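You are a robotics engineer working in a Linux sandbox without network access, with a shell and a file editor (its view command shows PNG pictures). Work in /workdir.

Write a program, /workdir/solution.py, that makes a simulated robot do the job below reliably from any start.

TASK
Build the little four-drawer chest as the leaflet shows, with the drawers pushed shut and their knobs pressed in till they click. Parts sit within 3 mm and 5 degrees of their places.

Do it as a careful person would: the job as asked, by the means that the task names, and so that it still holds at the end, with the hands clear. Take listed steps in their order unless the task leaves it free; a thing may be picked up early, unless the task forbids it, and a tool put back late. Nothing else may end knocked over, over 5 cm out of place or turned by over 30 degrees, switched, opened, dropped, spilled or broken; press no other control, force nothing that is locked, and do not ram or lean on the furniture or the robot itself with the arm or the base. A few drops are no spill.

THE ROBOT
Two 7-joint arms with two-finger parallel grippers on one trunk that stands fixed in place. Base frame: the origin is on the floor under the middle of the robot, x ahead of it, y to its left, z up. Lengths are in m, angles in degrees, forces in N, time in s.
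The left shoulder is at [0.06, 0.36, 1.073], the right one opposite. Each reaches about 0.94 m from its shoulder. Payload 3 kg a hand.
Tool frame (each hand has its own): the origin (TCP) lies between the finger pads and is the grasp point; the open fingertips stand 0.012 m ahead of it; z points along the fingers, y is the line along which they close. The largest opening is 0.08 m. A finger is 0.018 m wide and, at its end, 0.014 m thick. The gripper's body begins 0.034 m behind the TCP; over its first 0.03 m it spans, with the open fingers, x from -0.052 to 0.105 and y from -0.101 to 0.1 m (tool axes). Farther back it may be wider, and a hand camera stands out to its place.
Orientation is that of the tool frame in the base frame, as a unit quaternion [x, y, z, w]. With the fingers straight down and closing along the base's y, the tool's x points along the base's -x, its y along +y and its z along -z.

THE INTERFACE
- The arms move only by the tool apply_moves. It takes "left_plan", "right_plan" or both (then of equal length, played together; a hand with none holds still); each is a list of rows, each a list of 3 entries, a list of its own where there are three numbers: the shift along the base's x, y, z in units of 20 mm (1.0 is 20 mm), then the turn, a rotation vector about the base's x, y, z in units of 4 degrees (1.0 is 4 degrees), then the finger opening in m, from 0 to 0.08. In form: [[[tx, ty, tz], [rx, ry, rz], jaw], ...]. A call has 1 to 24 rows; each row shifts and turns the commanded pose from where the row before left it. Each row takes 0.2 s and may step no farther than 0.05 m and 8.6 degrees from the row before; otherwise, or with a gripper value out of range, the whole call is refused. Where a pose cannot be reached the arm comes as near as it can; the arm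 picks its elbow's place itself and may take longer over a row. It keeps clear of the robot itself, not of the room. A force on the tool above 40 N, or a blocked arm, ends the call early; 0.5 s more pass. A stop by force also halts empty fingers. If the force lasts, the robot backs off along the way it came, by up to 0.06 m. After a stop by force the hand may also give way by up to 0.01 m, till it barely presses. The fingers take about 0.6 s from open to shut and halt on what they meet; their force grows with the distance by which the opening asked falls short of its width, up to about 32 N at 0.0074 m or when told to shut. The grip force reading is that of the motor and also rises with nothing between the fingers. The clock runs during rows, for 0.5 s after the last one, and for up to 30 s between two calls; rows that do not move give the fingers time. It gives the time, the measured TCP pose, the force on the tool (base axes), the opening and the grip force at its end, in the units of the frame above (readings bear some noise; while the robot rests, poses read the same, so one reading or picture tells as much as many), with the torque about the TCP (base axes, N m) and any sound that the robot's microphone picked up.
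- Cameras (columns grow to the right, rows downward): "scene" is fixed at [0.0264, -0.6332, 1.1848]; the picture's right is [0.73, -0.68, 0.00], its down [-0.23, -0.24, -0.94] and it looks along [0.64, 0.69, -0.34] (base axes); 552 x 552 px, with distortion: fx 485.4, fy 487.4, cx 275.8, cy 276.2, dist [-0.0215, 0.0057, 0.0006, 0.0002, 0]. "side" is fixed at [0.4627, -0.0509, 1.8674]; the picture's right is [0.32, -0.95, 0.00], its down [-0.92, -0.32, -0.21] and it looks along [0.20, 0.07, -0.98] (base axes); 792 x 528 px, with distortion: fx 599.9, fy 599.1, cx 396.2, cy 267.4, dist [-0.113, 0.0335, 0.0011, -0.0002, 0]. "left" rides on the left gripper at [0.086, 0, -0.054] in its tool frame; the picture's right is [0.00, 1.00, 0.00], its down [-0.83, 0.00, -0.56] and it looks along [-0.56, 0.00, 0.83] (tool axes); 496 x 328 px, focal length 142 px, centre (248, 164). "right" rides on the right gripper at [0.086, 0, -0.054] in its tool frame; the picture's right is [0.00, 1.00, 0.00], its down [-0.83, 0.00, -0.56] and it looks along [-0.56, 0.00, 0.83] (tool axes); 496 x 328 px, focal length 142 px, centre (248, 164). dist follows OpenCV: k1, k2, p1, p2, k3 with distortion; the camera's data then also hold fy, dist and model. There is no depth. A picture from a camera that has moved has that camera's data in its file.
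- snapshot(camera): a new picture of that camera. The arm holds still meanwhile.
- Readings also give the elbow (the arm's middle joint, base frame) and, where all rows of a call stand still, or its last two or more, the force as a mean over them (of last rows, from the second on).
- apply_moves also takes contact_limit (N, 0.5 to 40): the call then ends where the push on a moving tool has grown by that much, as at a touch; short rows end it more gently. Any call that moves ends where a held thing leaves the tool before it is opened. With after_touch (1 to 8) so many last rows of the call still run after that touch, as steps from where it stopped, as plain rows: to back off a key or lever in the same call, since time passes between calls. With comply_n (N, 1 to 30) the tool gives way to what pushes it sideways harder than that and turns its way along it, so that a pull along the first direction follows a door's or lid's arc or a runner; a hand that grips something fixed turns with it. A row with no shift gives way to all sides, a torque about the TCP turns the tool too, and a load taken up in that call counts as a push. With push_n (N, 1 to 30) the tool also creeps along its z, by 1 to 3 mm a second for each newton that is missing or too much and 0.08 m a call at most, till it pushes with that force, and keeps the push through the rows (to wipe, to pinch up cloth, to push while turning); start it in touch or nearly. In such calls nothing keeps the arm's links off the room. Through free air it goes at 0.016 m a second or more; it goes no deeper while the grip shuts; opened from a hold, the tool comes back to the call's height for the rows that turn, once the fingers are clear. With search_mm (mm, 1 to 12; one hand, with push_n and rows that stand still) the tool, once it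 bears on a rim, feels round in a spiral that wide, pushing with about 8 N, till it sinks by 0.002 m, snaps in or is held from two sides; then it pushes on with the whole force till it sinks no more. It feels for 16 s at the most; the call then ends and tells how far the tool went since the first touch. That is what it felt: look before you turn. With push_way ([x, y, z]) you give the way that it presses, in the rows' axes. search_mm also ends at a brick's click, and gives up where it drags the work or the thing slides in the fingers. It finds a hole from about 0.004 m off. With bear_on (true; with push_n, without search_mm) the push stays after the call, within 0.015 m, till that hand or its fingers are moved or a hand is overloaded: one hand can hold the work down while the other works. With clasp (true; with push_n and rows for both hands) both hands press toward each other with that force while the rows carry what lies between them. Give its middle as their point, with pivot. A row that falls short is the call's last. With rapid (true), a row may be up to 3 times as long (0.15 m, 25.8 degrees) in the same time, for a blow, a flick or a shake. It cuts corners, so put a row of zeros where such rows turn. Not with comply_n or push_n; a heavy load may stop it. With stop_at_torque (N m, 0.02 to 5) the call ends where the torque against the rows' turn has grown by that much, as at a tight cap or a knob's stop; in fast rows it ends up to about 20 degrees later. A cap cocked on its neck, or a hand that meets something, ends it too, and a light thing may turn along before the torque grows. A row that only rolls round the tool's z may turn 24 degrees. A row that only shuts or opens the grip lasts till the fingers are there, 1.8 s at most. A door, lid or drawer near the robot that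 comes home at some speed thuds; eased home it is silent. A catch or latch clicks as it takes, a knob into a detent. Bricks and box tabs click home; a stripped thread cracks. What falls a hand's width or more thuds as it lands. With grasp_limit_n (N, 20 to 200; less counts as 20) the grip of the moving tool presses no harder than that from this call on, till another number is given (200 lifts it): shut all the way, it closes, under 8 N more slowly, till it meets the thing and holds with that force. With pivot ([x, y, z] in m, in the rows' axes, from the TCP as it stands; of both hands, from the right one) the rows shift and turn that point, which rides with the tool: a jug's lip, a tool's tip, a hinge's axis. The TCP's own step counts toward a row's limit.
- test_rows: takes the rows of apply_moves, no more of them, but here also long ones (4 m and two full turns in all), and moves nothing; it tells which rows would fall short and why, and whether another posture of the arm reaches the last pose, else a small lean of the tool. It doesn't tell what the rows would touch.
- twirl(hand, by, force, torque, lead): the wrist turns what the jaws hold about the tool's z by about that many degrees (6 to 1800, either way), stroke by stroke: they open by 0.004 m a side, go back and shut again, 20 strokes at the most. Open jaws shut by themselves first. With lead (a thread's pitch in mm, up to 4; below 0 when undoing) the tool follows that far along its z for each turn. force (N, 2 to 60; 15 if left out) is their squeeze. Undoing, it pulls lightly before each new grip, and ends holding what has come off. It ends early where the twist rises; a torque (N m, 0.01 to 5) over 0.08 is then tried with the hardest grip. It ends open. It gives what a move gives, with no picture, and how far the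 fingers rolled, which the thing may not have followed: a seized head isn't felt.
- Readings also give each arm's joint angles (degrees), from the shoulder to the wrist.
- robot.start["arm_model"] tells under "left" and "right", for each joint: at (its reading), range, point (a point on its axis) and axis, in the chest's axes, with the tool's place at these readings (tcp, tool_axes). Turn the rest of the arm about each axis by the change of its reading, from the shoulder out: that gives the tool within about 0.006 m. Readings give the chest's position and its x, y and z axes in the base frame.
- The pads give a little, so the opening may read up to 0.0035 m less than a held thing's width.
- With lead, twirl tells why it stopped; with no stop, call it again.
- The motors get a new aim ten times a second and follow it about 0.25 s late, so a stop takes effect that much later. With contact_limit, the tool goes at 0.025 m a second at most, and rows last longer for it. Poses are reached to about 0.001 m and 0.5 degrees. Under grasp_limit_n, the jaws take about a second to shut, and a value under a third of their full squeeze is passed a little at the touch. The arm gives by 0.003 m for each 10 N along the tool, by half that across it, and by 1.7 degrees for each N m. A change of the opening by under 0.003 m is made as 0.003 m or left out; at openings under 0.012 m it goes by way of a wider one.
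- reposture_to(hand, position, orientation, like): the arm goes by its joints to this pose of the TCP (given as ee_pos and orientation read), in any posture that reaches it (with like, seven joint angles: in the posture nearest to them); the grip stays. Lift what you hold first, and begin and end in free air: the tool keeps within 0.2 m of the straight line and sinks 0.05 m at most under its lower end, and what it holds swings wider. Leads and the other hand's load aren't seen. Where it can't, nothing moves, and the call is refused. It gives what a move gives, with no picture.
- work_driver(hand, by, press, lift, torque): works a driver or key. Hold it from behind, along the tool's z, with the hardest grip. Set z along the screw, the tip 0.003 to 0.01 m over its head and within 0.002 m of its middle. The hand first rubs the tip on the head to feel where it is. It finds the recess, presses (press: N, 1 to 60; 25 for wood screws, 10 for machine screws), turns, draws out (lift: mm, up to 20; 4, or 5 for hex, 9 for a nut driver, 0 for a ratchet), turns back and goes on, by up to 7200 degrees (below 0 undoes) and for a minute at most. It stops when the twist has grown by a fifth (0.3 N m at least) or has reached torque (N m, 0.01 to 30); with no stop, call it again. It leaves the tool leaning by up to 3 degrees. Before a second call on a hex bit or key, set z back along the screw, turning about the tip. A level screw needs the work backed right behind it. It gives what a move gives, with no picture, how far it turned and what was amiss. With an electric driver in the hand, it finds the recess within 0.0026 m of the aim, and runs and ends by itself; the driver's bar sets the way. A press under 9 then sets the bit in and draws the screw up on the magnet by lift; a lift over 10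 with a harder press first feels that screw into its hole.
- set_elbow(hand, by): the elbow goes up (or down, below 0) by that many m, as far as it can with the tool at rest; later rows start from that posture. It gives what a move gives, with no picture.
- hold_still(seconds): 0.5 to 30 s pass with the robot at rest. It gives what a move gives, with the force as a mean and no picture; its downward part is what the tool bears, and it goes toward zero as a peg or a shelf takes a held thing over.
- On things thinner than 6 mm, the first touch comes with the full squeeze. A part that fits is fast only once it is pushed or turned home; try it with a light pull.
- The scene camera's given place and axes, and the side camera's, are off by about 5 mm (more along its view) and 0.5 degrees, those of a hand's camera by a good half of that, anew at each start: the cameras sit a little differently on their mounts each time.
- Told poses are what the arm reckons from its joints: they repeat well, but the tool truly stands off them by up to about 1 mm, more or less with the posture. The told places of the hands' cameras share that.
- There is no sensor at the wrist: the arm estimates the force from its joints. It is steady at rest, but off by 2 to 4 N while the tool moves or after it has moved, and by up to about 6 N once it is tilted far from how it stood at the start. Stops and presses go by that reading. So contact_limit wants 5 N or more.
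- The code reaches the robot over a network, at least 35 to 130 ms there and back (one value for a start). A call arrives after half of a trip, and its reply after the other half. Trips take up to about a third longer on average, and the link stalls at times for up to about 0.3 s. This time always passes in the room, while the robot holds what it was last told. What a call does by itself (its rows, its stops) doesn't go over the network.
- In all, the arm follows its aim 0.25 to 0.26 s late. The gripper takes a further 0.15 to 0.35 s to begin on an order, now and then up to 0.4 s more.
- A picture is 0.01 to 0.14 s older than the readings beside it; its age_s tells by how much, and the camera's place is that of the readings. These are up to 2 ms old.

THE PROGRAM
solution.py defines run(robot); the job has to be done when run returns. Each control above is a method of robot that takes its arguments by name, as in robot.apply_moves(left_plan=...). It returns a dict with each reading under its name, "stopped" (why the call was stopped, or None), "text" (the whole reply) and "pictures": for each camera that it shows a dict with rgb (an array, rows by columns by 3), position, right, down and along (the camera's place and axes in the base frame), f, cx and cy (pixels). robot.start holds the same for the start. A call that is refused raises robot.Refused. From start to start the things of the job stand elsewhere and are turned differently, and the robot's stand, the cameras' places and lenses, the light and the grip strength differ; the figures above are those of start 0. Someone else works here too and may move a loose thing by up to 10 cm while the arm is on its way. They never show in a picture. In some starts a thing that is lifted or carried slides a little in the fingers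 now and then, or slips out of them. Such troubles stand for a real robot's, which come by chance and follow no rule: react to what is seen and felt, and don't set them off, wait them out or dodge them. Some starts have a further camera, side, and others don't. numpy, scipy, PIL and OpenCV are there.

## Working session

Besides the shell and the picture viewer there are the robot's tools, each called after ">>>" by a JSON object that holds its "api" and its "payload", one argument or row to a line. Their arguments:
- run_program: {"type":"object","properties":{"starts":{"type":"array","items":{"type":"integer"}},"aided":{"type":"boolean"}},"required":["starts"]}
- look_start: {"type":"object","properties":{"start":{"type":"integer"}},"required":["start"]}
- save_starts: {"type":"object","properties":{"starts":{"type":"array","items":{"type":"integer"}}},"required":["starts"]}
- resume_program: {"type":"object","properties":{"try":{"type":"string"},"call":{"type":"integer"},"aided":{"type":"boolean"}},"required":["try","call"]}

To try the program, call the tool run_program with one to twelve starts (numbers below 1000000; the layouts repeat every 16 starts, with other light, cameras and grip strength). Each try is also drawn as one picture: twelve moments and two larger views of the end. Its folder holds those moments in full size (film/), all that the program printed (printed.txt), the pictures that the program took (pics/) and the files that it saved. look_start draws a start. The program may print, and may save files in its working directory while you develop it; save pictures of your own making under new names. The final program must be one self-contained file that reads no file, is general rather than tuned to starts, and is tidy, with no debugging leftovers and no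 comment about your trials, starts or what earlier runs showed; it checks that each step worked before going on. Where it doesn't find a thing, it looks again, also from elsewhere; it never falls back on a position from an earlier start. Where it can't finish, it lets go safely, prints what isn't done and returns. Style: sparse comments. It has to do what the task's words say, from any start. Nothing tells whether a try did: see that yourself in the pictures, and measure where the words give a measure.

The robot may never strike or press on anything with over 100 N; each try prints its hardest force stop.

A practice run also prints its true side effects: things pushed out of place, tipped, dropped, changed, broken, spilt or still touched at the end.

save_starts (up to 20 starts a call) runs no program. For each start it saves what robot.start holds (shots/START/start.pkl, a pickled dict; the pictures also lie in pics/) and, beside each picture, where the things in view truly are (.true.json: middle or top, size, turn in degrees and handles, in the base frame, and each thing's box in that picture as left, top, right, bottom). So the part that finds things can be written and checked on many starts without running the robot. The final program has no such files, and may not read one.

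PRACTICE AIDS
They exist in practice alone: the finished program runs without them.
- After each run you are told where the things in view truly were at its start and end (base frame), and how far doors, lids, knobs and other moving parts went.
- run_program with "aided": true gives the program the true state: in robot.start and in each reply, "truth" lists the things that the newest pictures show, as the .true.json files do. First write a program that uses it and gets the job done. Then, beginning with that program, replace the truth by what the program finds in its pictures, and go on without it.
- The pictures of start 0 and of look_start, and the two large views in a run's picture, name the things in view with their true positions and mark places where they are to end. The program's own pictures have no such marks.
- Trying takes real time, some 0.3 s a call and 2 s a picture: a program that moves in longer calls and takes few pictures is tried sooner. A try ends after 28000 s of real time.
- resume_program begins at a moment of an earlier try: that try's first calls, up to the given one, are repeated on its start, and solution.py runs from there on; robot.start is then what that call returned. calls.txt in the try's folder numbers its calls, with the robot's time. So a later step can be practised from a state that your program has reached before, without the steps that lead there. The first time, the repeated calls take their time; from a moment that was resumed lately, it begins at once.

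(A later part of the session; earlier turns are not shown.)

```bash
cd /workdir && sed -n 1130,1560p solution.py
```

```text
        """A dropped part may lie in any way: it is sought by its colour, then fitted by its edges."""
        others, shape = self.obstacles(part, self.leaflet), part.shape
        chart = self.chart([tinted(view, part.colours, others, self.level + 0.024) for view in views], others, 4 * MM)
        free = (T for T in tumbles(chart, shape, last)
                if all(t.shape.holds(move(inv(t.pose) @ T, shape.core)).mean() < 0.2 for t in others))
        poses, outcomes = list(itertools.islice(free, 6)), [(0.0, 0.0, None)]
        for size, kept in ((6, 3), (8, 2), (4, 1), (2, 1)):
            fits = []
            for part.pose in [X for T in poses for X in shape.alike(T) if apart(last, X)[1] < 135]:
                match = locate(self.best_views(views, part), part, centred(sigmas(*[size] * 6), part), self.scene, 2)
                fits.append((match * part.count ** 0.2 * (1 - apart(last, part.pose)[1] / 800), match, part.pose))
            outcomes += fits
            poses = [T for *_, T in sorted(fits, key=lambda o: -o[0])[:kept]]
        _, part.match, part.pose = max(outcomes, key=lambda o: o[0])
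        return part.match > 0.55

    def slot_contrast(self, views):
        """The plinth's slots are darker than its face, so this is below 0 if it is taken the wrong way round."""
        spots = np.array([(x + dx, y + dy, 22) for x, y in ((0, -46.7), (-PITCH, 53.2), (PITCH, 53.2))
                          for dx in (-3, 0, 3) for dy in (-1, 0, 1)]) * MM
        slots, faces = (move(self.chest.pose, spots * (a, a, 1)) for a in (1, -1))
        total = count = 0
        for view in views:
            dark, light = (np.log(view.sample(view.project(p)[None]).mean(2)[0].clip(0) + 5) for p in (slots, faces))
            weight = view.sees(slots + MM * UP, self.scene) * view.sees(faces + MM * UP, self.scene)
            weight = weight / apart(view.camera, self.chest.pose)[0] ** 4
            total, count = total + weight @ (light - dark), count + weight.sum()
        return total / (count + 1e-6)

    def find_dowel(self, views, dowel):
        """Dowels are too thin for a scan of edges: it takes pale spots with a bright top, and fits the edges there."""
        others = [part for part in self.obstacles(dowel) if part in self.parts]
        chart, outcomes = self.chart(views, others), [(0.075, None)]
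        if dowel.pose is not None:  # it may have fallen over
            for score, dowel.pose in self.blots(views, dowel, DOWEL_LYING, paleness, np.arange(-90, 90, 7.5))[:6]:
                locate(self.best_views(views, dowel), dowel, centred(sigmas(3, 3, 0, 0, 0, 10), dowel), self.scene)
                outcomes.append((0.9 * score * dowel.match * dowel.count / (dowel.count + 15), dowel.pose))
        for lift in (0, 0.009):
            body = np.minimum(*(chart.blend(lift + z, paleness) for z in (0.018, 0.028)))
            score = cv2.GaussianBlur(np.sqrt(body * chart.blend(lift + 0.03, glint)), (0, 0), 1)
            score -= np.maximum(*(cv2.morphologyEx(score, cv2.MORPH_OPEN, np.ones(n)) for n in ((1, 13), (13, 1))))
            score -= 2 * ndimage.median_filter(score, 15)
            for cell in peaks(score, 7, 20):
                dowel.pose = frame(chart.points(cell, lift)[0])
                room = min(part.shape.distance(move(inv(part.pose) @ dowel.pose, DOWEL.middle / 2)) for part in others)
                grounds = self.ground(move(dowel.pose, DOWEL.points[::6]))
                if score[tuple(cell)] > 0.09 and room > 5 * MM and np.abs(grounds - dowel.pose[2, 3]).min() < 2 * MM:
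                    locate(self.best_views(views, dowel), dowel, sigmas(6, 6, 0, 0, 0, 0), self.scene)
                    worth = score[tuple(cell)] * dowel.match * dowel.count / (dowel.count + 15)
                    if self.vacant(dowel, raised(dowel.pose, 4 * MM), -1.5 * MM):
                        outcomes.append((worth, dowel.pose))
        dowel.match, dowel.pose = max(outcomes, key=lambda o: o[0])
        return dowel.pose is not None

    def blots(self, views, part, rest, feature, yaws):
        """Places (score, pose), the best first, where the plan of a part that lies as rest tells shows the feature."""
        chart = self.chart(views, [thing for thing in self.obstacles(part) if thing in self.parts])
        solids, height, found = part.shape.solids, move(rest, part.shape.middle)[2], []
        grid = np.mgrid[-22:22.1:0.5, -22:22.1:0.5, 0:1].reshape(3, -1).T * MM + height * UP
        for lift in (0, 0.009):
            shown, scores = chart.blend(lift + height, feature)[..., 0], []
            for yaw in yaws:
                spots = move(inv(turn("z", yaw) @ rest), grid)[:, None]
                plan = ((spots > solids[..., 0]) & (spots < solids[..., 1])).all(2).any(1).reshape(89, 89)
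                plan = cv2.GaussianBlur(plan.astype(np.float32), (0, 0), 2)[::4, ::4]
                rim = cv2.dilate(plan, np.ones((7, 7))) - plan
                scores.append(cv2.filter2D(shown, -1, plan / plan.sum() - rim / rim.sum()))
            best = np.max(scores, 0)
            for i, j in peaks(best, 9, 12):
                pose = chart.place((i, j), lift, yaws[np.argmax([score[i, j] for score in scores])]) @ rest
                ground = self.ground(move(pose, part.shape.middle))
                if abs(ground - self.level - lift) < 2 * MM and self.vacant(part, pose):
                    found.append((best[i, j], pose))
        return sorted(found, key=lambda place: -place[0])

    def find_knob(self, views, knob):
        """Knobs shine too much for a scan of edges: it takes what has the colour of brass."""
        places = self.blots(views, knob, mm(0, 0, 9), brassiness, np.arange(0, 360, 7.5))
        knob.match, knob.pose = max(places + [(0.1, None)], key=lambda place: place[0])

    def find(self, views, part):
        last = part.pose
        {DOWEL: self.find_dowel, KNOB: self.find_knob}.get(part.shape, self.find_by_edges)(views, part)
        standing = part.match, part.pose
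        if part.origin is not None and part.colours is not None and part.match < 0.75:
            if not self.find_fallen(views, part, last) or part.match < standing[0] + 0.08:
                part.match, part.pose = standing
        return part.pose is not None

    def take_stock(self, views, eyes):
        """Finds the parts, then refines them together with the cameras. Returns those not found."""
        stored = [part for part in self.parts if part.holder]
        for part in stored:
            part.pose = part.holder.pose @ part.home
        for part in (self.chest, self.top):
            self.find_by_edges(views, part)
        for lift in (2, 2, 0):
            free = {thing: sigmas(2, 2, lift, 0, 0, 1) for thing in self.scene}
            fit(views, free | {eye: sigmas(1, 1, 1, 0.3, 0.3, 0.3) for eye in eyes}, reaches=(2, 1.2))
            sunk = [p.pose[2, 3] - self.stood(p.pose, p.shape)[2, 3] for p in self.scene if p in self.parts]
            self.set_level((self.rack.pose[2, 3] + self.board.pose[2, 3]) / 2 + np.median(sunk))
        for part in self.panels + self.drawers + [self.top] * (self.top.pose is not None):
            part.colours = palette(views, part, self.obstacles(part))
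        for dowel in self.dowels:
            self.find_dowel(views, dowel)
        self.find_leaflet(views)
        return [part for part in self.parts if part.pose is None]


# ---------------------------------------------------------------- moving among the things

REST_POSTURE = np.radians([0, -6, 0, 130, 0, 55, 0])
HAND_BODY = [(-24, 24, -105, 105, -106, -33), (-55, -20, -19, 19, -83, -39), (20, 90, -15, 15, -101, -60),
             (74, 96, -14, 14, -62, -45), (80, 107, -14, 14, -80, -57), (-48, 48, -48, 48, -230, -106)]


@functools.lru_cache(None)
def hand_shape(jaw_mm):
    j = jaw_mm / 2
    finger = [(-9, 9, j, j + 14.5, -6, 12.4), (-10.5, 10.5, j + 2, j + 20, -14, -6), (-11, 11, j + 6, j + 26, -36, -14)]
    return Shape(finger + [(a, b, -d, -c, e, f) for a, b, c, d, e, f in finger] + HAND_BODY, step=4)


def hand_at(T, jaw):
    return Thing("hand", hand_shape(round(jaw / MM)), T)


def clear(poses, jaw, things, margin=MM, held=None):
    """Whether the hand, and what it holds, keeps off the things at all these poses."""
    movers = [hand_at(np.eye(4), jaw)] + [held] * bool(held)
    return not any(touch(m.shape, T @ m.pose, t.shape, t.pose, margin) for T in poses for m in movers for t in things)


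def stretch(arm, T):
    """How far the wrist is from the shoulder with the tool at T."""
    return np.linalg.norm(move(T, (0, 0, -0.21)) - arm.chain.shoulder)


def in_range(arm, poses):
    return all(stretch(arm, T) < 0.81 for T in poses)


class Mover:
    """Picks arms, postures and routes. An option is (arm, the tool poses it has to follow, a note for the caller)."""

    def __init__(self, robot):
        self.robot, self.world = robot, World()
        self.arms = make_arms(robot, self.world.bench)
        self.steadying = None

    def obstacles(self, arm, *but):
        other = arm.other
        return self.world.obstacles(*but) + [hand_at(other.pose, other.jaw)] * (other is self.steadying)

    def nearest_arms(self, *poses):
        return sorted(self.arms, key=lambda arm: max(np.linalg.norm(T[:3, 3] - arm.chain.shoulder) for T in poses))

    def home(self, arm):
        heading, (x, y, _) = yaw_of(self.world.bench.pose), arm.chain.shoulder
        return flat(x, y, self.world.level + 0.33, heading) @ tool_at((0.35, 0, 0.02), 0)

    def aloft(self, arm, T):
        """A pose over T that has room for a change of posture: high, off the leaflet and not too near the shoulder."""
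        bench = self.world.bench.pose
        x, y, _ = move(inv(bench), T[:3, 3])
        if arm.other is self.steadying:
            y = (y + move(inv(bench), self.home(arm)[:3, 3])[1]) / 2
        poses = [frame(move(bench, (x, y, 0.32)), T[:3, :3]) for x in np.arange(min(x, 0.1), 0.2, 0.02)]
        return next((pose for pose in poses if stretch(arm, pose) > 0.27), poses[-1])

    def routes(self, arm, B):
        """Ways to B that keep clear of things: across at the level of either end, or as little above it as may be."""
        A, things, jaw = arm.pose, self.obstacles(arm), max(arm.jaw, arm.width)
        d, levels = between(A, B), sorted((A[2, 3], B[2, 3]), reverse=True)
        inward, along = self.world.bench.pose[:3, :2].T
        bends = [inward * (inward @ d[:3]), along * (along @ d[:3]), d[:3] / 2 - 0.08 * inward]
        halves = [np.r_[bend, d[3:] / 2] for bend in bends]
        if apart(A, B)[1] > 170:
            halves += [np.r_[bend, d[3:] / 2 - np.pi * unit(d[3:])] for bend in [d[:3] / 2] + bends]
        for margin, low in itertools.product((0.011, 0.002, 0), levels[:1 + int(abs(d[2]) > 0.03)]):
            vias = [[]] + [[nudged(A, half)] for half in halves]
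            for z in np.arange(low, max(low + 0.01, self.world.level + 0.42), 0.012):
                if not vias or z > low + 0.01 and not clear([at_height(A, z), at_height(B, z)], jaw, things, 0):
                    break
                blocked = []
                for via in vias:
                    legs = [at_height(T, z) for T in [A, *via, B]]
                    checked = [A] * int(z < A[2, 3]) + legs + [B] * int(z < B[2, 3])
                    if clear(sampled(checked, 0.015, 8), jaw, things, margin, arm.held):
                        yield legs + [B]
                    else:
                        blocked.append(via)
                vias = blocked

    def route(self, arm, B, may_strain=True):
        """A way to B that the arm can follow, if possible with ease."""
        strained = []
        for way in self.routes(arm, B):
            if self.ease(arm, [arm.pose] + way, arm.joints[None])[0] <= 0:
                strained.append(way)
            elif arm.can_follow(*way):
                return way
        return next((way for way in strained if may_strain and arm.can_follow(*way)), None)

    def try_travel(self, arm, T, jaw=None, may_strain=True):
        way = self.route(arm, T, may_strain)
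        if way:
            arm.go(*way, pace=0.03 if arm.held else 0.045, jaw=jaw)
        off, angle = apart(arm.pose, T)
        return off < 0.006 and angle < 3

    def travel(self, arm, T):
        if not (self.try_travel(arm, T) or self.try_travel(arm, T)):
            raise Trouble(f"the {arm.hand} hand did not get to its place")

    def retire(self, arm):
        home = self.home(arm)
        if arm is not self.steadying and apart(arm.pose, home)[0] > 0.03:
            arm.raise_elbow()
            if not self.try_travel(arm, home, may_strain=False) and not arm.held:
                self.reposture(arm, home, REST_POSTURE)

    def leave_chest(self):
        if self.steadying:
            arm, self.steadying = self.steadying, None
            arm.shift(UP * 0.04, 0.008)
            self.retire(arm)

    def swing_up(self, arm):
        """Lifts the hand by turning the whole arm about its shoulder, which no limit of the wrist can hinder."""
        shoulder, way = arm.chain.shoulder, [arm.pose]
        axis = unit(np.cross(arm.pose[:3, 3] - shoulder, UP))
        step = frame(shoulder, Rotation.from_rotvec(0.06 * axis).as_matrix()) @ frame(-shoulder)
        while way[-1][2, 3] < self.world.level + 0.26 and len(way) < 20:
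            way.append(step @ way[-1])
        if clear(way, arm.width, self.obstacles(arm), 0.005) and arm.can_follow(*way):
            return not arm.go(*way)["stopped"]

    def reposture(self, arm, T, like):
        here, home = arm.pose, self.home(arm)[:3, 3]
        places = (home, (home + here[:3, 3]) / 2 + 0.07 * UP)
        starts = [self.aloft(arm, here)] + [frame(p, here[:3, :3]) for p in places]
        try:
            if any(self.try_travel(arm, start, may_strain=False) for start in starts) or self.swing_up(arm):
                leeway = arm.leeway(np.linspace(arm.joints, like, 9))
                return leeway.min() >= min(0, leeway[0]) and bool(arm.reposture(T, like))
        except Trouble:
            return False

    def ease(self, arm, poses, q):
        """For each posture at the first pose: its least margin, in degrees, while it follows the poses."""
        things = self.world.obstacles(self.world.leaflet)
        worst = np.full(len(q), 25.0)
        for T in sampled(poses, 0.08, 20)[1:] or poses:
            alive = worst > 0
            if not alive.any():
                break
            q = q.copy()
            q[alive], reached, joints = arm.chain.solve(T, q[alive], 5)
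            forearm = np.linspace(joints[:, 3], joints[:, 5], 4, axis=1)
            room = np.min([t.shape.distance(move(inv(t.pose), forearm)) for t in things], (0, 2)) - 0.07
            elbow = np.min([joints[:, 3, 2] - arm.chain.shoulder[2] + 0.06, 0.115 - arm.chain.swing(joints),
                            arm.leeway(q[alive]) - 0.01], 0)
            twist = 75 - np.degrees(np.abs(q[alive, 2]))
            margins = [worst[alive], arm.chain.margin(q[alive]), twist, room * 500, elbow * 200]
            worst[alive] = np.min(margins, 0) * reached
        return worst

    def postures(self, arm, poses):
        """Postures at the first pose from which the arm can follow the poses, the easiest first."""
        if not in_range(arm, poses):
            return []
        seeds = np.random.default_rng(0).uniform(*arm.chain.limits.T, (32, 7)) * (0.3, 0.5, 0.2, 1, 1, 0.8, 1)
        seeds[:, 0] += np.arctan2(*(poses[0][:2, 3] - arm.chain.shoulder[:2])[::-1])
        q, reached, _ = arm.chain.solve(poses[0], seeds, 30)
        q = q[reached & (np.abs(q[:, 2]) < 1.2)]
        ease = self.ease(arm, poses[:1] + poses, q)
        kept = []
        for i in np.argsort(10 * np.abs(q[:, 2]) + 2 * np.abs(q[:, 4]) - ease):
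            if ease[i] > 3 and all(np.abs(q[i] - other).max() > 0.5 for other in kept):
                kept.append(q[i])
        return kept

    def can_do(self, arm, poses):
        way = self.route(arm, poses[0])
        onward = poses[1:2] if arm.other.held else poses[1:]  # a hand that hands something over is gone by then
        return way is not None and arm.can_follow(*way, *onward)

    def choose(self, options):
        """The first option that its arm can follow, after a change of posture if need be; None if there is none."""
        later = []
        for arm in set(self.arms) - {self.steadying}:
            arm.raise_elbow()
        for option in options:
            arm, poses, _ = option
            if not in_range(arm, poses):
                continue
            levels = (max(arm.pose[2, 3], self.world.level + 0.18), poses[0][2, 3] + 0.03)
            ways = ([arm.pose, at_height(arm.pose, z), at_height(poses[0], z)] + poses for z in levels)
            if any(self.ease(arm, way, arm.joints[None])[0] > 3 for way in ways):
                self.retire(arm.other)
                if self.can_do(arm, poses):
                    return option
            later.append(option)
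            if len(later) % 6 == 0 and (option := self.choose_posture(later[-6:])):
                return option
        return self.choose_posture(later[len(later) // 6 * 6:])

    def choose_posture(self, options):
        for option in options:
            arm, poses, _ = option
            high = self.aloft(arm, poses[0])
            for q in [] if arm.held else self.postures(arm, [high] + poses)[:2]:
                self.retire(arm.other)
                if self.reposture(arm, high, q) and self.can_do(arm, poses):
                    return option


# ---------------------------------------------------------------- looking

# Places of the hand over the bench: x, y, z, heading, tilt.
SURVEY = [(0.14, 0.27, 0.21, 0, 0), (0.17, 0.20, 0.21, -70, 0), (0.17, 0.30, 0.21, 70, 0), (0.22, 0.25, 0.21, 0, 20),
          (0.13, 0.03, 0.21, 0, 0), (0.20, 0.00, 0.19, -50, 15), (0.20, -0.02, 0.19, 50, 15),
          (0.17, -0.20, 0.17, 0, 0), (0.20, -0.19, 0.17, 70, 0), (0.23, -0.30, 0.17, 0, 15),
          (0.20, -0.34, 0.17, -70, 0)]
STANDING = sigmas(1.5, 1.5, 0.5, 0, 0, 1.5)


class Seer(Mover):
    def __init__(self, robot):
        super().__init__(robot)
        pictures = robot.start["pictures"]
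        self.first_views = [View(pictures[arm.hand], arm.eye, arm.width, arm.other.pose) for arm in self.arms]

    def views_from(self, places):
        views = []
        for x, y, z, heading, tilt in places:
            poses = [self.world.bench.pose @ tool_at((x, y, z + dz), heading, tilt) for dz in (0, 0.05, 0.1)]
            option = self.choose((arm, [T], None) for T in poses for arm in self.nearest_arms(T)
                                 if arm is not self.steadying and not arm.held
                                 and clear([T], OPEN, self.obstacles(arm), 0.015))
            if option:
                arm, (T,), _ = option
                self.try_travel(arm, T, OPEN)
                views.append(arm.look())
        return views

    def calibrate(self, views):
        for arm in self.arms:
            calibrate_on_fingers(arm.eye, self.first_views + views)

    def find_bench(self):
        views, level = list(self.first_views), min(arm.chain.shoulder[2] for arm in self.arms) - 0.29
        self.calibrate([])
        for bearing in (0, -45, 45):
            mat = find_mat(views, level)
            self.world.bench.pose = turn("z", bearing) @ frame((0.5, 0, level)) if mat is None else mat
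            views += self.views_from([(0, -0.1, 0.25, 0, 0), (0.13, 0.1, 0.25, 0, 0)])
            mat = find_mat(views, level)
            if mat is not None:
                self.world.bench.pose = find_mat(views, bench_height(views, mat))
                return
        raise Trouble("the work mat was not found")

    def survey(self):
        world, views = self.world, []
        for offset in ((0, 0, 0, 0, 0), (-0.04, 0.05, 0.02, 0, 0), (0, -0.06, 0, -20, 0)):
            views += self.views_from(np.add(SURVEY, offset))
            self.calibrate(views)
            if world.find_fixtures(views):
                break
        else:
            raise Trouble("rack and board were not found")
        for part in world.take_stock(views, [arm.eye for arm in self.arms]):
            self.search(part)

    def views_round(self, part, headings):
        x, y, _ = move(inv(self.world.bench.pose) @ part.pose, part.shape.middle)
        return self.views_from([(np.clip(x, 0.05, 0.22), y, 0.16, heading, 10) for heading in headings])

    def search(self, part):
        """Looks for a part round the place where it was last known, then all over the bench."""
        last = part.pose
        views = [] if last is None else self.views_round(part, (-60, 0, 60))
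        for places in ([], SURVEY, np.add(SURVEY, (-0.03, 0.06, -0.04, 20, 0)))[not views:]:
            views += self.views_from(places)
            found = self.world.find(views, part)
            if found and not upright(part.pose):
                views += self.views_round(part, (80, 25, -25, -80))
                part.pose = last
                found = self.world.find(views, part)
            if found:
                return self.world.follow_chest()
            part.pose = last
        raise Trouble(f"the {part.name} was not found")

    def sight(self, view, thing, enough=GOOD, earlier=()):
        """Refines the pose of a thing that stands on something; returns by how much it was off."""
        before, spin = thing.pose, 0 if thing.shape in (DOWEL, KNOB) else 0.03 / thing.shape.radius
        sizes = [7] if thing.shape is DOWEL else [7, 25]
        spreads = [sigmas(size, size, 0, 0, 0, min(size * spin, 17)) for size in sizes]
        if refine([view, *earlier], thing, STANDING, spreads, self.world.scene) < enough:
            thing.pose = before
            raise Trouble(f"the {thing.name} is not where it was", thing)
        if thing.shape is DOWEL:
            thing.pose = before
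        self.world.follow_chest()
        return np.linalg.norm(thing.pose[:3, 3] - before[:3, 3])

    def side_views(self, arm, part):
        """A view of the part under the hand with the wrist rolled aside, if there is room for that."""
        here, things, middle = arm.aim, self.obstacles(arm), move(part.pose, [part.shape.middle])
        for height, angle in itertools.product((0, 0.03), (80, -80, 45, -45)):
            way = [raised(here, height), raised(here, height) @ turn("z", angle)]
            camera = move(way[1], arm.eye.pose[:3, 3])
            hidden = any(t.shape.hides(move(inv(t.pose), camera), move(inv(t.pose), middle))[0]
                         for t in things if t is not part)
            if not hidden and clear(sampled(way, 0.015, 9), arm.jaw, things, 0.005) and arm.can_follow(*way):
                arm.go(*way)
                view = arm.look()
                arm.go(way[0], here)
                return [view]
        return []

    def sight_dowel(self, arm, dowel, here):
        """One view hardly tells how far away a dowel stands: the hand comes down to here for more."""
        views, before = [arm.look()], dowel.pose
        arm.go(here, pace=0.02)
        views += [arm.look(), *self.side_views(arm, dowel)]
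        near, wide = (centred(sigmas(size, size, 2, 0, 0, 0 if upright(before) else 6), dowel) for size in (2, 5))
        if refine(views, dowel, near, [wide], self.world.scene) < GOOD:
```

```bash
cd /workdir && sed -n 1560,1990p solution.py
```

```text
        if refine(views, dowel, near, [wide], self.world.scene) < GOOD:
            dowel.pose = before
            raise Trouble("the dowel is not where it was", dowel)
        dowel.pose = at_height(dowel.pose, before[2, 3])

    def back_has_shifted(self, arm):
        """Its own hand sees the held back edge on; the other hand's camera tells if it has slid or swung."""
        arm.other.grip(0)
        back, view, scene = arm.held, arm.other.look(), self.world.scene + [hand_at(arm.pose, arm.width)]
        view.crowd, view.eye = 0, copy.copy(view.eye)
        fit([view], {view.eye: sigmas(2, 2, 2, 0, 0, 0), self.world.chest: sigmas(0, 0, 0, 0, 0, 0)}, scene)
        near, free, wide = (hinged(sigmas(s, 0, s, 0, a, 0), back.gripped) for s, a in ((1.2, 0.8), (3, 2), (10, 12)))
        unmoved = best_fit([view], back, [back.gripped], near, scene)
        match = best_fit([view], back, guesses([view], back, wide, scene, 4, 8000), free, scene)
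        off, angle = apart(back.pose @ frame(BACK.middle), back.gripped @ frame(BACK.middle))
        moved = match > max(unmoved + 0.1, 0.55) and (off > 3 * MM or angle > 4)
        back.pose = back.gripped = back.pose if moved else back.gripped
        return moved

    def sight_held(self, view, part):
        """Measures how the part lies between the fingers, where it may have slid or swung."""
        near = hinged(sigmas(1.2, 0.3, 1.2, 0.3, 0.8, 0.3), part.gripped)
        wide = [hinged(sigmas(x, 0, z, 0, swing, 0), part.gripped) for x, z, swing in ((2, 2, 7), (9, 9, 2))]
        if part.shape is DOWEL:  # dowel and knob are too small for the picture to tell how far away they are
            near, wide = sigmas(0.3, 0.7, 0.2, 0, 0, 0), []
        elif part.shape is KNOB:
            near, *wide = (sigmas(x, y, 0, 0, 0, 0, part.pose[:3, :3]) for x, y in ((0.3, 1), (0, 6)))
        part.pose = part.gripped
        if refine([view], part, near, wide * (part.shape is not BACK), self.world.scene) < 0.4:
            part.pose = part.gripped
        elif apart(part.pose, part.gripped)[0] > 2.5 * MM:
            part.gripped = part.pose


# ---------------------------------------------------------------- picking up and putting down

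# The tool's pose in the part's frame, the opening to come with, the width read when it is held,
# and how far off the middle the open fingers come down.
Grip = namedtuple("Grip", "pose jaw width aside", defaults=[0])
Carry = namedtuple("Carry", "part grip way risk")
FRONT_TILT = 47


def grips(point, headings, tilts, jaw, width, flip=False):
    return [Grip(tool_at(np.array(point) * MM, heading, tilt, flip), jaw * MM, width * MM)
            for tilt in tilts for heading in headings]


def fingertip(T, jaw=0.0):
    """The lowest point of the fingers, or the middle of their lowest edge."""
    x, y = -np.sign(T[2, :2]) * (np.abs(T[2, :2]) > 0.1)
    return move(T, (0.009 * x, (0.0145 + jaw / 2) * y, 0.0124))


def on_tips(T, jaw=0.0):
    """The tool pose that has the lowest point of its fingers where T has its origin."""
    return shifted(T, T[:3, 3] - fingertip(T, jaw))


def pinch(point, side, heading, tilt, flip, width):
    """The fingers' very tips on a narrow thing, coming from one side along the part's x."""
    tool = mm(*point) @ turn("y", 90 * side) @ on_tips(tool_at((0, 0, 0), heading, tilt, flip))
    return Grip(tool, (width + 14) * MM, width * MM)


def lying(grips):
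    """Grips in the axes of the ground under a lying dowel, lowered till the fingertips are just above it."""
    return [grip._replace(pose=inv(DOWEL_LYING) @ raised(on_tips(grip.pose), 1.3 * MM)) for grip in grips]


PANEL_GRIPS = grips((0, 0, 90), (90, -90), (0, 15, 28), 32, 12)
BACK_GRIPS = [grip for x in (-34, 34) for grip in grips((x, 0, 87.5), (0, 180), (0, 12), 22, 6)]
# A dowel has to lie along the whole pad, or it tilts when it is pressed. By its head it can only be moved aside.
DOWEL_GRIPS = [grip._replace(pose=grip.pose @ mm(x, 0, 0)) for tilt, x in ((0, 0), (20, 0), (0, 4), (0, -4), (36, 0))
               for grip in grips((0, 0, 22), range(0, 360, 30), (tilt,), 24, 7)]
HEAD_GRIPS = [grip._replace(pose=raised(grip.pose, 9 * MM)) for grip in DOWEL_GRIPS]
# A lying dowel is taken by one half, so that a level hand can set the other into the hole. To be moved aside it is
# taken by its ends, or about crosswise: the fingers turn it as they shut.
HALF_GRIPS = lying(grips((11, 0, 0), (180,), (15, 0, 28), 24, 7, True))
LYING_GRIPS = lying(grip for tilt in (0, 20, 38) for flip in (False, True)[:1 + bool(tilt)]
                    for y, headings, width in [(0, (0, 180, 15, 195, -15, 165, 32, 212, -32, 148), 7),
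                                               (0, (90, -90, 105, -75, 75, -105), 30), (6, (-90,), 30), (-6, (90,), 30)]
                    for grip in grips((0, y, 0), headings, (tilt,), width + 16, width, flip))
TOP_GRIPS = grips((0, 0, 33), (0, 180), (0, 20, 35), 40, 14)
DRAWER_GRIPS = [grip._replace(aside=aside * MM) for jaw, aside in ((59, 0), (59, 1.2), (59, -1.2), (57, 0))
                for grip in grips((0, -43.5, 41), (90,), (FRONT_TILT,), jaw, 54, True)]
KNOB_GRIPS = grips((0, -11, 11), (90,), (FRONT_TILT,), 30, 16.5, True)
SHIFTING_GRIPS = {DOWEL: DOWEL_GRIPS + HEAD_GRIPS + LYING_GRIPS,
                  DRAWER: grips((0, -42, 44), (0, 180), (0, 15), 26, 9),
                  KNOB: grips((0, -6.7, 8.5), (90, -90), (0,), 30, 16.5) + grips((0, 0, 8), (0, 180), (0, 15), 38, 25.4)
                  + grips((0, -6.7, 10.5), (90, -90), (20,), 30, 16.5)}
# A lying panel is lifted by one end of its rib; the other hand then takes it by the other end of its top edge.
RIB_GRIPS = [pinch((7.1 * side, -30 * end, 56.5), side, 90 * end, tilt, flip, 5)
             for tilt in (12, 0, 28) for flip in (False, True) for end in (1, -1) for side in (1, -1)]
END_GRIPS = [grip for flip in (False, True) for end in (1, -1)
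             for grip in grips((0, -25 * end, 90), (90 * end,), (15, 28), 32, 12, flip)]
# Offsets in mm at which a held part feels for its opening: along the finger pads, and across them.
PECKS = [(0, 0), (1.6, 0), (-1.6, 0), (0, 1.3), (0, -1.3), (3.2, 0), (-3.2, 0), (4.8, 0), (-4.8, 0)]
# Two ways into a slot: mm toward its side and its end, then the panel's roll, pitch and yaw.
SLOT_WAYS = [[(-3, -3, 7, 5, 0), (3.5, -3, 7, 5, 0), (3.5, -3, 2, 5, 0), (1, -3, 0, 5, 0), (0, 4, 0, 5, 0),
              (0, 4, 0, 2, 0), (0, 2, 0, 0, 0), (0, 1, 0, -1, 0)],
             [(-3, -3, 8, 1.5, 0), (-3, 4, 8, 1.5, 0), (-3, 4, 8, 0, 0), (3.5, 4, 8, 0, 0), (3.5, 3, 6, 0, 1),
              (3.5, 3, 4, 0, -1), (2, 1, 0, -1, 0)]]


def backed(T, height):
    """The tool drawn back along its fingers till it is so much higher."""
    return shifted(T, T[:3, 2] * height / min(T[2, 2], -0.3))


def taking(part, grip):
    return part.pose @ grip.pose @ frame((0, grip.aside, 0))


def safest_first(options):
    """Puts off the options with little room for the fingers, and even more those that have failed before."""
    later = []
    for option in options:
        if option[2].risk:
            later.append(option)
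        else:
            yield option
    yield from sorted(later, key=lambda option: option[2].risk)


def lifted(take):
    """Where the tool takes a thing first: up, and a hand that leans far also back, from under what overhangs it."""
    return backed(raised(take, 0.012), 0.03 * (take[2, 2] > -0.72))


def leaning(corner, roll, pitch):
    """A panel's lean that makes one corner of its foot the lowest point."""
    side, end = np.sign(corner[:2])
    return frame(corner) @ turn("y", side * roll) @ turn("x", -end * pitch) @ frame(-corner)


def misfit(shape, T, seat):
    """How far the lower part of a shape is from its seat, as a share of what is allowed."""
    points = shape.points[shape.points[:, 2] < 0.02]
    return np.abs((move(T, points) - move(seat, points)) / (0.003, 0.003, 0.0025)).max()


class Handler(Seer):
    def __init__(self, robot):
        super().__init__(robot)
        self.misses = []

    def carries(self, parts, grips, ref, way):
        """Options for taking one of the parts along the way, a list of its poses in the frame of ref."""
        for part, grip in itertools.product(parts, grips):
            take, put = taking(part, grip), [ref.pose @ X @ grip.pose for X in way]
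            top = max(take[2, 3] + part.shape.high[2] + 0.03, put[0][2, 3])
            across = [at_height(lifted(take), top), at_height(put[0], top)]
            poses = [backed(take, 0.045), take, lifted(take), *across, *put]
            fetching = sampled([take, poses[0], raised(poses[0], 0.08), *poses[:4]], 0.015, 9)
            for arm in self.nearest_arms(take, put[-1]):
                things, others = self.obstacles(arm), self.obstacles(arm, part)
                if (arm is not self.steadying and in_range(arm, poses) and clear(fetching, grip.jaw, things)
                        and clear(sampled(poses[4:], 0.015, 9), grip.jaw, others)):
                    tight = part.shape is DOWEL and not clear(fetching[:4], grip.jaw, others, 3 * MM)
                    failed = sum(apart(take, T)[0] < 2 * MM and abs(take[:3, 1] @ T[:3, 1]) > 0.99 for T in self.misses)
                    yield arm, poses, Carry(part, grip, way, tight + 2 * failed)

    def fetch(self, options):
        """Picks up the part of the first option that works; returns the arm and the way for it, or None."""
        option = self.choose(safest_first(options))
        if option:
            arm, _, carry = option
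            self.grasp(arm, carry.part, carry.grip)
            return arm, carry.way

    def approach(self, arm, part, grip):
        """Brings the open fingers to just over the part, as the hand's camera sees it."""
        take, planned = functools.partial(taking, part, grip), part.pose
        hover = move(part.pose, part.shape.points)[:, 2].max() - take()[2, 3] + 0.022
        arm.jaw = grip.jaw
        self.travel(arm, backed(take(), max(hover + 0.02, 0.045)))
        if part.shape is DOWEL:
            self.sight_dowel(arm, part, backed(take(), hover))
            return arm.go(backed(take(), hover - 0.006), pace=0.02)
        sideways = self.side_views(arm, part) if part.shape is BACK else []  # it is taken edge on
        for _ in range(4):
            moved = self.sight(arm.look(), part, earlier=sideways)
            if np.any(np.greater(apart(planned, part.pose), (0.012, 8))):
                raise Trouble(f"the {part.name} has been moved")
            if moved < 1.5 * MM and arm.pose[2, 3] < take()[2, 3] + hover + 0.01:
                break
            arm.go(backed(take(), hover), pace=0.02)

    def grasp(self, arm, part, grip):
        self.approach(arm, part, grip)
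        take = taking(part, grip)
        if arm.feel(between(arm.aim, take)[:3]) and arm.pose[2, 3] > take[2, 3] + 2.5 * MM:
            self.misses.append(take)
            raise Trouble(f"the fingers met something on their way to the {part.name}", part)
        for tries_left in (1, 0):
            arm.grip(0)
            arm.rest()
            excess = arm.width - grip.width
            if abs(excess) < 3 * MM:
                break
            arm.grip(grip.jaw)
            if excess < 0 or not tries_left:
                self.misses.append(take)
                raise Trouble(f"the fingers missed the {part.name}", part)
            arm.shift(UP * 2 * MM)  # they may have shut on its holder
        arm.grip_used, arm.held, part.origin = grip, part, part.pose
        offset = (inv(arm.pose) @ take)[:3, 3] * (1, 0, 1)
        part.pose = part.gripped = shifted(inv(grip.pose), offset)
        part.hand = arm.hand
        if arm.other.held:
            giver, arm.other.held = arm.other, None
            giver.grip(giver.grip_used.jaw)
            giver.shift(-giver.pose[:3, 2] * 0.1)
        taken = arm.aim
        arm.go(raised(taken, 0.012), lifted(taken), pace=0.008)

    def release(self, arm, away):
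        part, arm.held = arm.held, None
        part.pose, part.hand = arm.pose @ part.pose, None
        arm.grip(arm.grip_used.jaw)
        arm.rest(1)
        arm.shift(away, 0.01)

    def tool_for(self, arm, pose):
        return pose @ inv(arm.held.pose)

    def short(self, arm, pose, way):
        """How far the held part still has to go along the way to get to a pose."""
        return between(arm.pose @ arm.held.pose, pose)[:3] @ way

    def advance(self, arm, pose, limit=6):
        """Moves the held part to a pose, by the hand's true lean, unless it touches something first."""
        reached = frame(arm.aim[:3, 3], arm.pose[:3, :3]) @ arm.held.pose
        return arm.feel(between(reached, pose)[:3], limit)

    def observe(self, arm, ref):
        """Measures the held part and the chest in one picture."""
        view, chest = arm.look(), self.world.chest
        if arm.held.shape is BACK:
            self.back_has_shifted(arm)
        self.sight_held(view, arm.held)
        if arm.held.shape is DRAWER and (arm.grip_used.pose @ arm.held.pose)[2, 3] < -6 * MM:
            raise Trouble("the drawer has slid to the fingertips")
        if arm.held is not self.world.top and self.sight(view, chest, 0.4) > 0.012:  # the top hides it
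            raise Trouble("the chest has been moved")
        if ref is not chest:
            ref.pose, play = chest.pose @ ref.seat, 1.5 if ref.shape is DOWEL_HOLE else 0.7  # a side panel may lean
            fit([view], {ref: sigmas(play, 0.7, 0, 0, 0, 0.5, chest.pose[:3, :3])}, self.world.scene, (2, 1.2))

    def align(self, arm, ref, X, standoff=None):
        """Brings the held part to X in the frame of ref, as the hand's camera sees the two."""
        for look in range(4):
            self.observe(arm, ref)
            goal = self.tool_for(arm, ref.pose @ X)
            off, angle = apart(arm.aim, goal)
            if look and off < MM and angle < 0.4:
                break
            if standoff is not None and (off > 4 * MM or angle > 2):
                arm.go(self.tool_for(arm, ref.pose @ standoff), pace=0.008)
            arm.go(goal, pace=0.008)

    def enter(self, arm, goal, way, depth, sunk, firm=True):
        """Gets the held part to sink so far into an opening of this depth before the goal; feels for it if need be."""
        aside, start = arm.pose[:3, 1], depth + 0.003
        across, inside = unit(np.cross(aside, way)), depth - sunk
        for a, b in PECKS:
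            offset = (a * across + b * aside) * MM
            if not self.advance(arm, shifted(goal, offset - way * start)):
                self.advance(arm, shifted(goal, offset - way * max(depth - 0.022, -0.004)))
            if firm and self.short(arm, goal, way) > inside:
                arm.press(way, 9, 3)
            if self.short(arm, goal, way) < inside:
                arm.held.pose = arm.held.gripped = shifted(arm.held.pose, -offset @ arm.pose[:3, :3])
                return True
            start = self.short(arm, goal, way) + 0.003
            arm.shift(-way * 0.01)  # half of it only takes the push off
        if firm:
            self.advance(arm, shifted(goal, -way * inside))
            arm.press(way, 9, 2, search_mm=3)
        return self.short(arm, goal, way) < inside

    def seen_in(self, arm, seat):
        self.observe(arm, self.world.chest)
        return misfit(arm.held.shape, arm.pose @ arm.held.pose, self.world.chest.pose @ seat) < 1

    def into_slot(self, arm, seat, corner, ways):
        """Dips a corner of the leaning panel into its slot, slides it to the slot's end and side, and rights it."""
        goal, (side, end) = self.world.chest.pose @ seat, np.sign(corner[:2])
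        poses = [goal @ mm(side * x, end * y, 7) @ turn("z", yaw) @ leaning(corner, roll, pitch)
                 for x, y, roll, pitch, yaw in next(ways) + [(0, 0, 0, 0, 0)]]
        arm.go(self.tool_for(arm, raised(poses[0], 0.008)), pace=0.008)
        self.advance(arm, raised(poses[0], -0.005), 5)
        tools = sampled([self.tool_for(arm, T) for T in poses], 0.002, 1)
        arm.play([between(A, B) for A, B in zip(tools, tools[1:])], push_n=6, push_way=[0, 0, -1])
        arm.press(-UP, 12, 3)
        return -1.8 * MM < self.short(arm, goal, -UP) < 2.4 * MM or self.seen_in(arm, seat)

    def into_grooves(self, arm, seat):
        """Slides the back down without force. With a corner beside its groove it swings in the fingers."""
        goal = self.world.chest.pose @ seat
        if self.enter(arm, goal, -UP, 0.096, 0.014, firm=False) and not self.back_has_shifted(arm):
            arm.feel(-UP * (self.short(arm, goal, -UP) + 0.004), 9)
        if self.short(arm, goal, -UP) < 0.014:
            arm.press(-UP, 12, 3)
            return True

    def onto_dowels(self, arm, seat):
        """A top that is on its dowels is not lifted again, as that would lift the sides too."""
        goal = self.world.chest.pose @ seat
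        entered = self.enter(arm, goal, -UP, 0.016, 0.004)
        if entered and self.short(arm, goal, -UP) > 2 * MM:
            arm.feel(-UP * (self.short(arm, goal, -UP) + 0.004), 12)
        arm.press(-UP, 12, 3)
        return self.short(arm, goal, -UP) < 0.012 or self.seen_in(arm, seat)

    def into_hole(self, arm, goal, depth):
        """Sinks the held dowel into its hole, feeling round for it if need be. One that has slid down touches early."""
        if not self.advance(arm, raised(goal, depth + 0.003)):
            self.advance(arm, raised(goal, 0.006))
        rim = max(depth, self.short(arm, goal, -UP))
        for force, options in ((12, {}), (9, {"search_mm": 3}), (15, {})):
            if self.short(arm, goal, -UP) > rim - 0.005:
                arm.press(-UP, force, 3, **options)
        return self.short(arm, goal, -UP) < rim - 0.0035

    def lower(self, arm, seat, depth, insert):
        """Aligns the held part over its seat on the chest, which it enters so far above it, and has it inserted."""
        part, chest = arm.held, self.world.chest
        for _ in range(3):
            self.align(arm, chest, raised(seat, depth + 0.01))
            goal = chest.pose @ seat
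            if insert(arm, seat):
                return self.leave_seated(arm, seat, goal, self.short(arm, goal, -UP) > 2 * MM)
            arm.shift(UP * (depth + 0.017 - self.short(arm, goal, -UP)), 0.006)
        raise Trouble(f"the {part.name} does not go into its seat", chest)

    def leave_seated(self, arm, seat, goal, high):
        part = arm.held
        self.release(arm, UP * 0.043)
        if high:
            self.tamp(arm, part, goal)
        self.world.attach(part, seat)
        self.sight(arm.look(), self.world.chest, 0.35)

    def tamp(self, arm, part, goal):
        """Pushes a part down to the goal with the shut fingertips, which also feel whether it is there."""
        head = move(goal, (0, 0, part.shape.high[2]))

        def proud():
            return fingertip(arm.pose)[2] - head[2]

        arm.grip(0)
        self.try_travel(arm, tool_at(head + UP * (0.04 + max(0, between(goal, part.pose)[2])), yaw_of(arm.aim) + 180))
        for _ in range(3):  # what has jammed may come free when the push is off
            arm.go(shifted(arm.aim, (head - fingertip(arm.aim)) * (1, 1, 0)), pace=0.015)
            arm.feel(-UP * (proud() + 0.003))
            arm.press(-UP, 12, 5)
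            if proud() > 1.2 * MM:
                arm.press(-UP, 30, 8, bear_on=True)
                for _ in range(15):
                    before = proud()
                    arm.call("hold_still", seconds=6)
                    if before - proud() < 0.2 * MM:
                        break
            left = proud()
            arm.shift(UP * 0.048, 0.008)
            if left < 2 * MM:
                break
        if abs(left) > 5 * MM:
            raise Trouble(f"the {part.name} is not in its seat", part)
        if left > 3 * MM:
            print(f"The {part.name} stands {left / MM:.0f} mm proud of its place.")

    def set_down(self, arm, pose, height=0.018):
        """Sets the held part down by feel, from so high over its place."""
        part = arm.held
        self.travel(arm, self.tool_for(arm, raised(pose, height)))
        self.sight_held(arm.look(), part)
        arm.go(self.tool_for(arm, raised(pose, height)), pace=0.008)
        arm.feel(-UP * (height + 0.008), 5)
        self.release(arm, -arm.pose[:3, 2] * 0.04)
        part.pose = pose
        self.sight(arm.look(), part)

    def put_back(self, arm):
        """Returns what the hand holds to where it was taken, else sets it down on what is below."""
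        part = arm.held
        for alone, height in itertools.product((False, True), (0.06, 0.03, 0.09)):
            if alone:
                self.leave_chest()
            if self.route(arm, self.tool_for(arm, raised(part.origin, height))):
                return self.set_down(arm, part.origin, height)
        arm.feel(-UP * (move(arm.pose @ part.pose, part.shape.points)[:, 2].min() - self.world.level + 0.005), 5)
        self.release(arm, UP * 0.04)
        raise Trouble(f"the {part.name} could not be put back", part)

    def let_go(self, arm):
        """Frees the hand of what it holds, or draws it back from what it is close to."""
        if arm.held:
            self.put_back(arm)
        elif arm is not self.steadying and not clear([arm.pose], arm.width, self.obstacles(arm), 0.004):
            arm.shift(-arm.pose[:3, 2] * 0.04, 0.01)

    def relocate(self, part, places):
        """Sets the part down at the first of the places that an arm can take it to."""
        bench = self.world.bench
        for T in itertools.islice(places, 8):
            way = [inv(bench.pose) @ X for X in (raised(T, 0.015), T)]
            taken = self.fetch(self.carries([part], SHIFTING_GRIPS[part.shape], bench, way))
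            if taken:
                self.set_down(taken[0], T)
                return True

    def handy(self, part, places, options):
        """Those of the places where the part has room and could be taken by one of its options."""
        for place in places:
            here, part.pose = part.pose, place
            good = (apart(here, place)[0] > 0.005 and self.world.vacant(part, raised(place, 2 * MM), 0)
                    and any(self.postures(arm, poses) for arm, poses, _ in options([part])))
            part.pose = here
            if good:
                yield place

    def receipts(self, giver, tool, pose, part, ways):
        """Options for the other hand to take a panel at this pose, off the giver's tool, along one of the ways."""
        for grip, way in ways:
            take = pose @ grip.pose
            poses = [backed(take, 0.065), take] + [self.world.chest.pose @ X @ grip.pose for X in way]
            if take[2, 2] < -0.4 and clear(sampled(poses[:2], 0.02, 9), grip.jaw, [hand_at(tool, 0.02)], 0.008):
                yield giver.other, poses, Carry(part, grip, way, 0)
```

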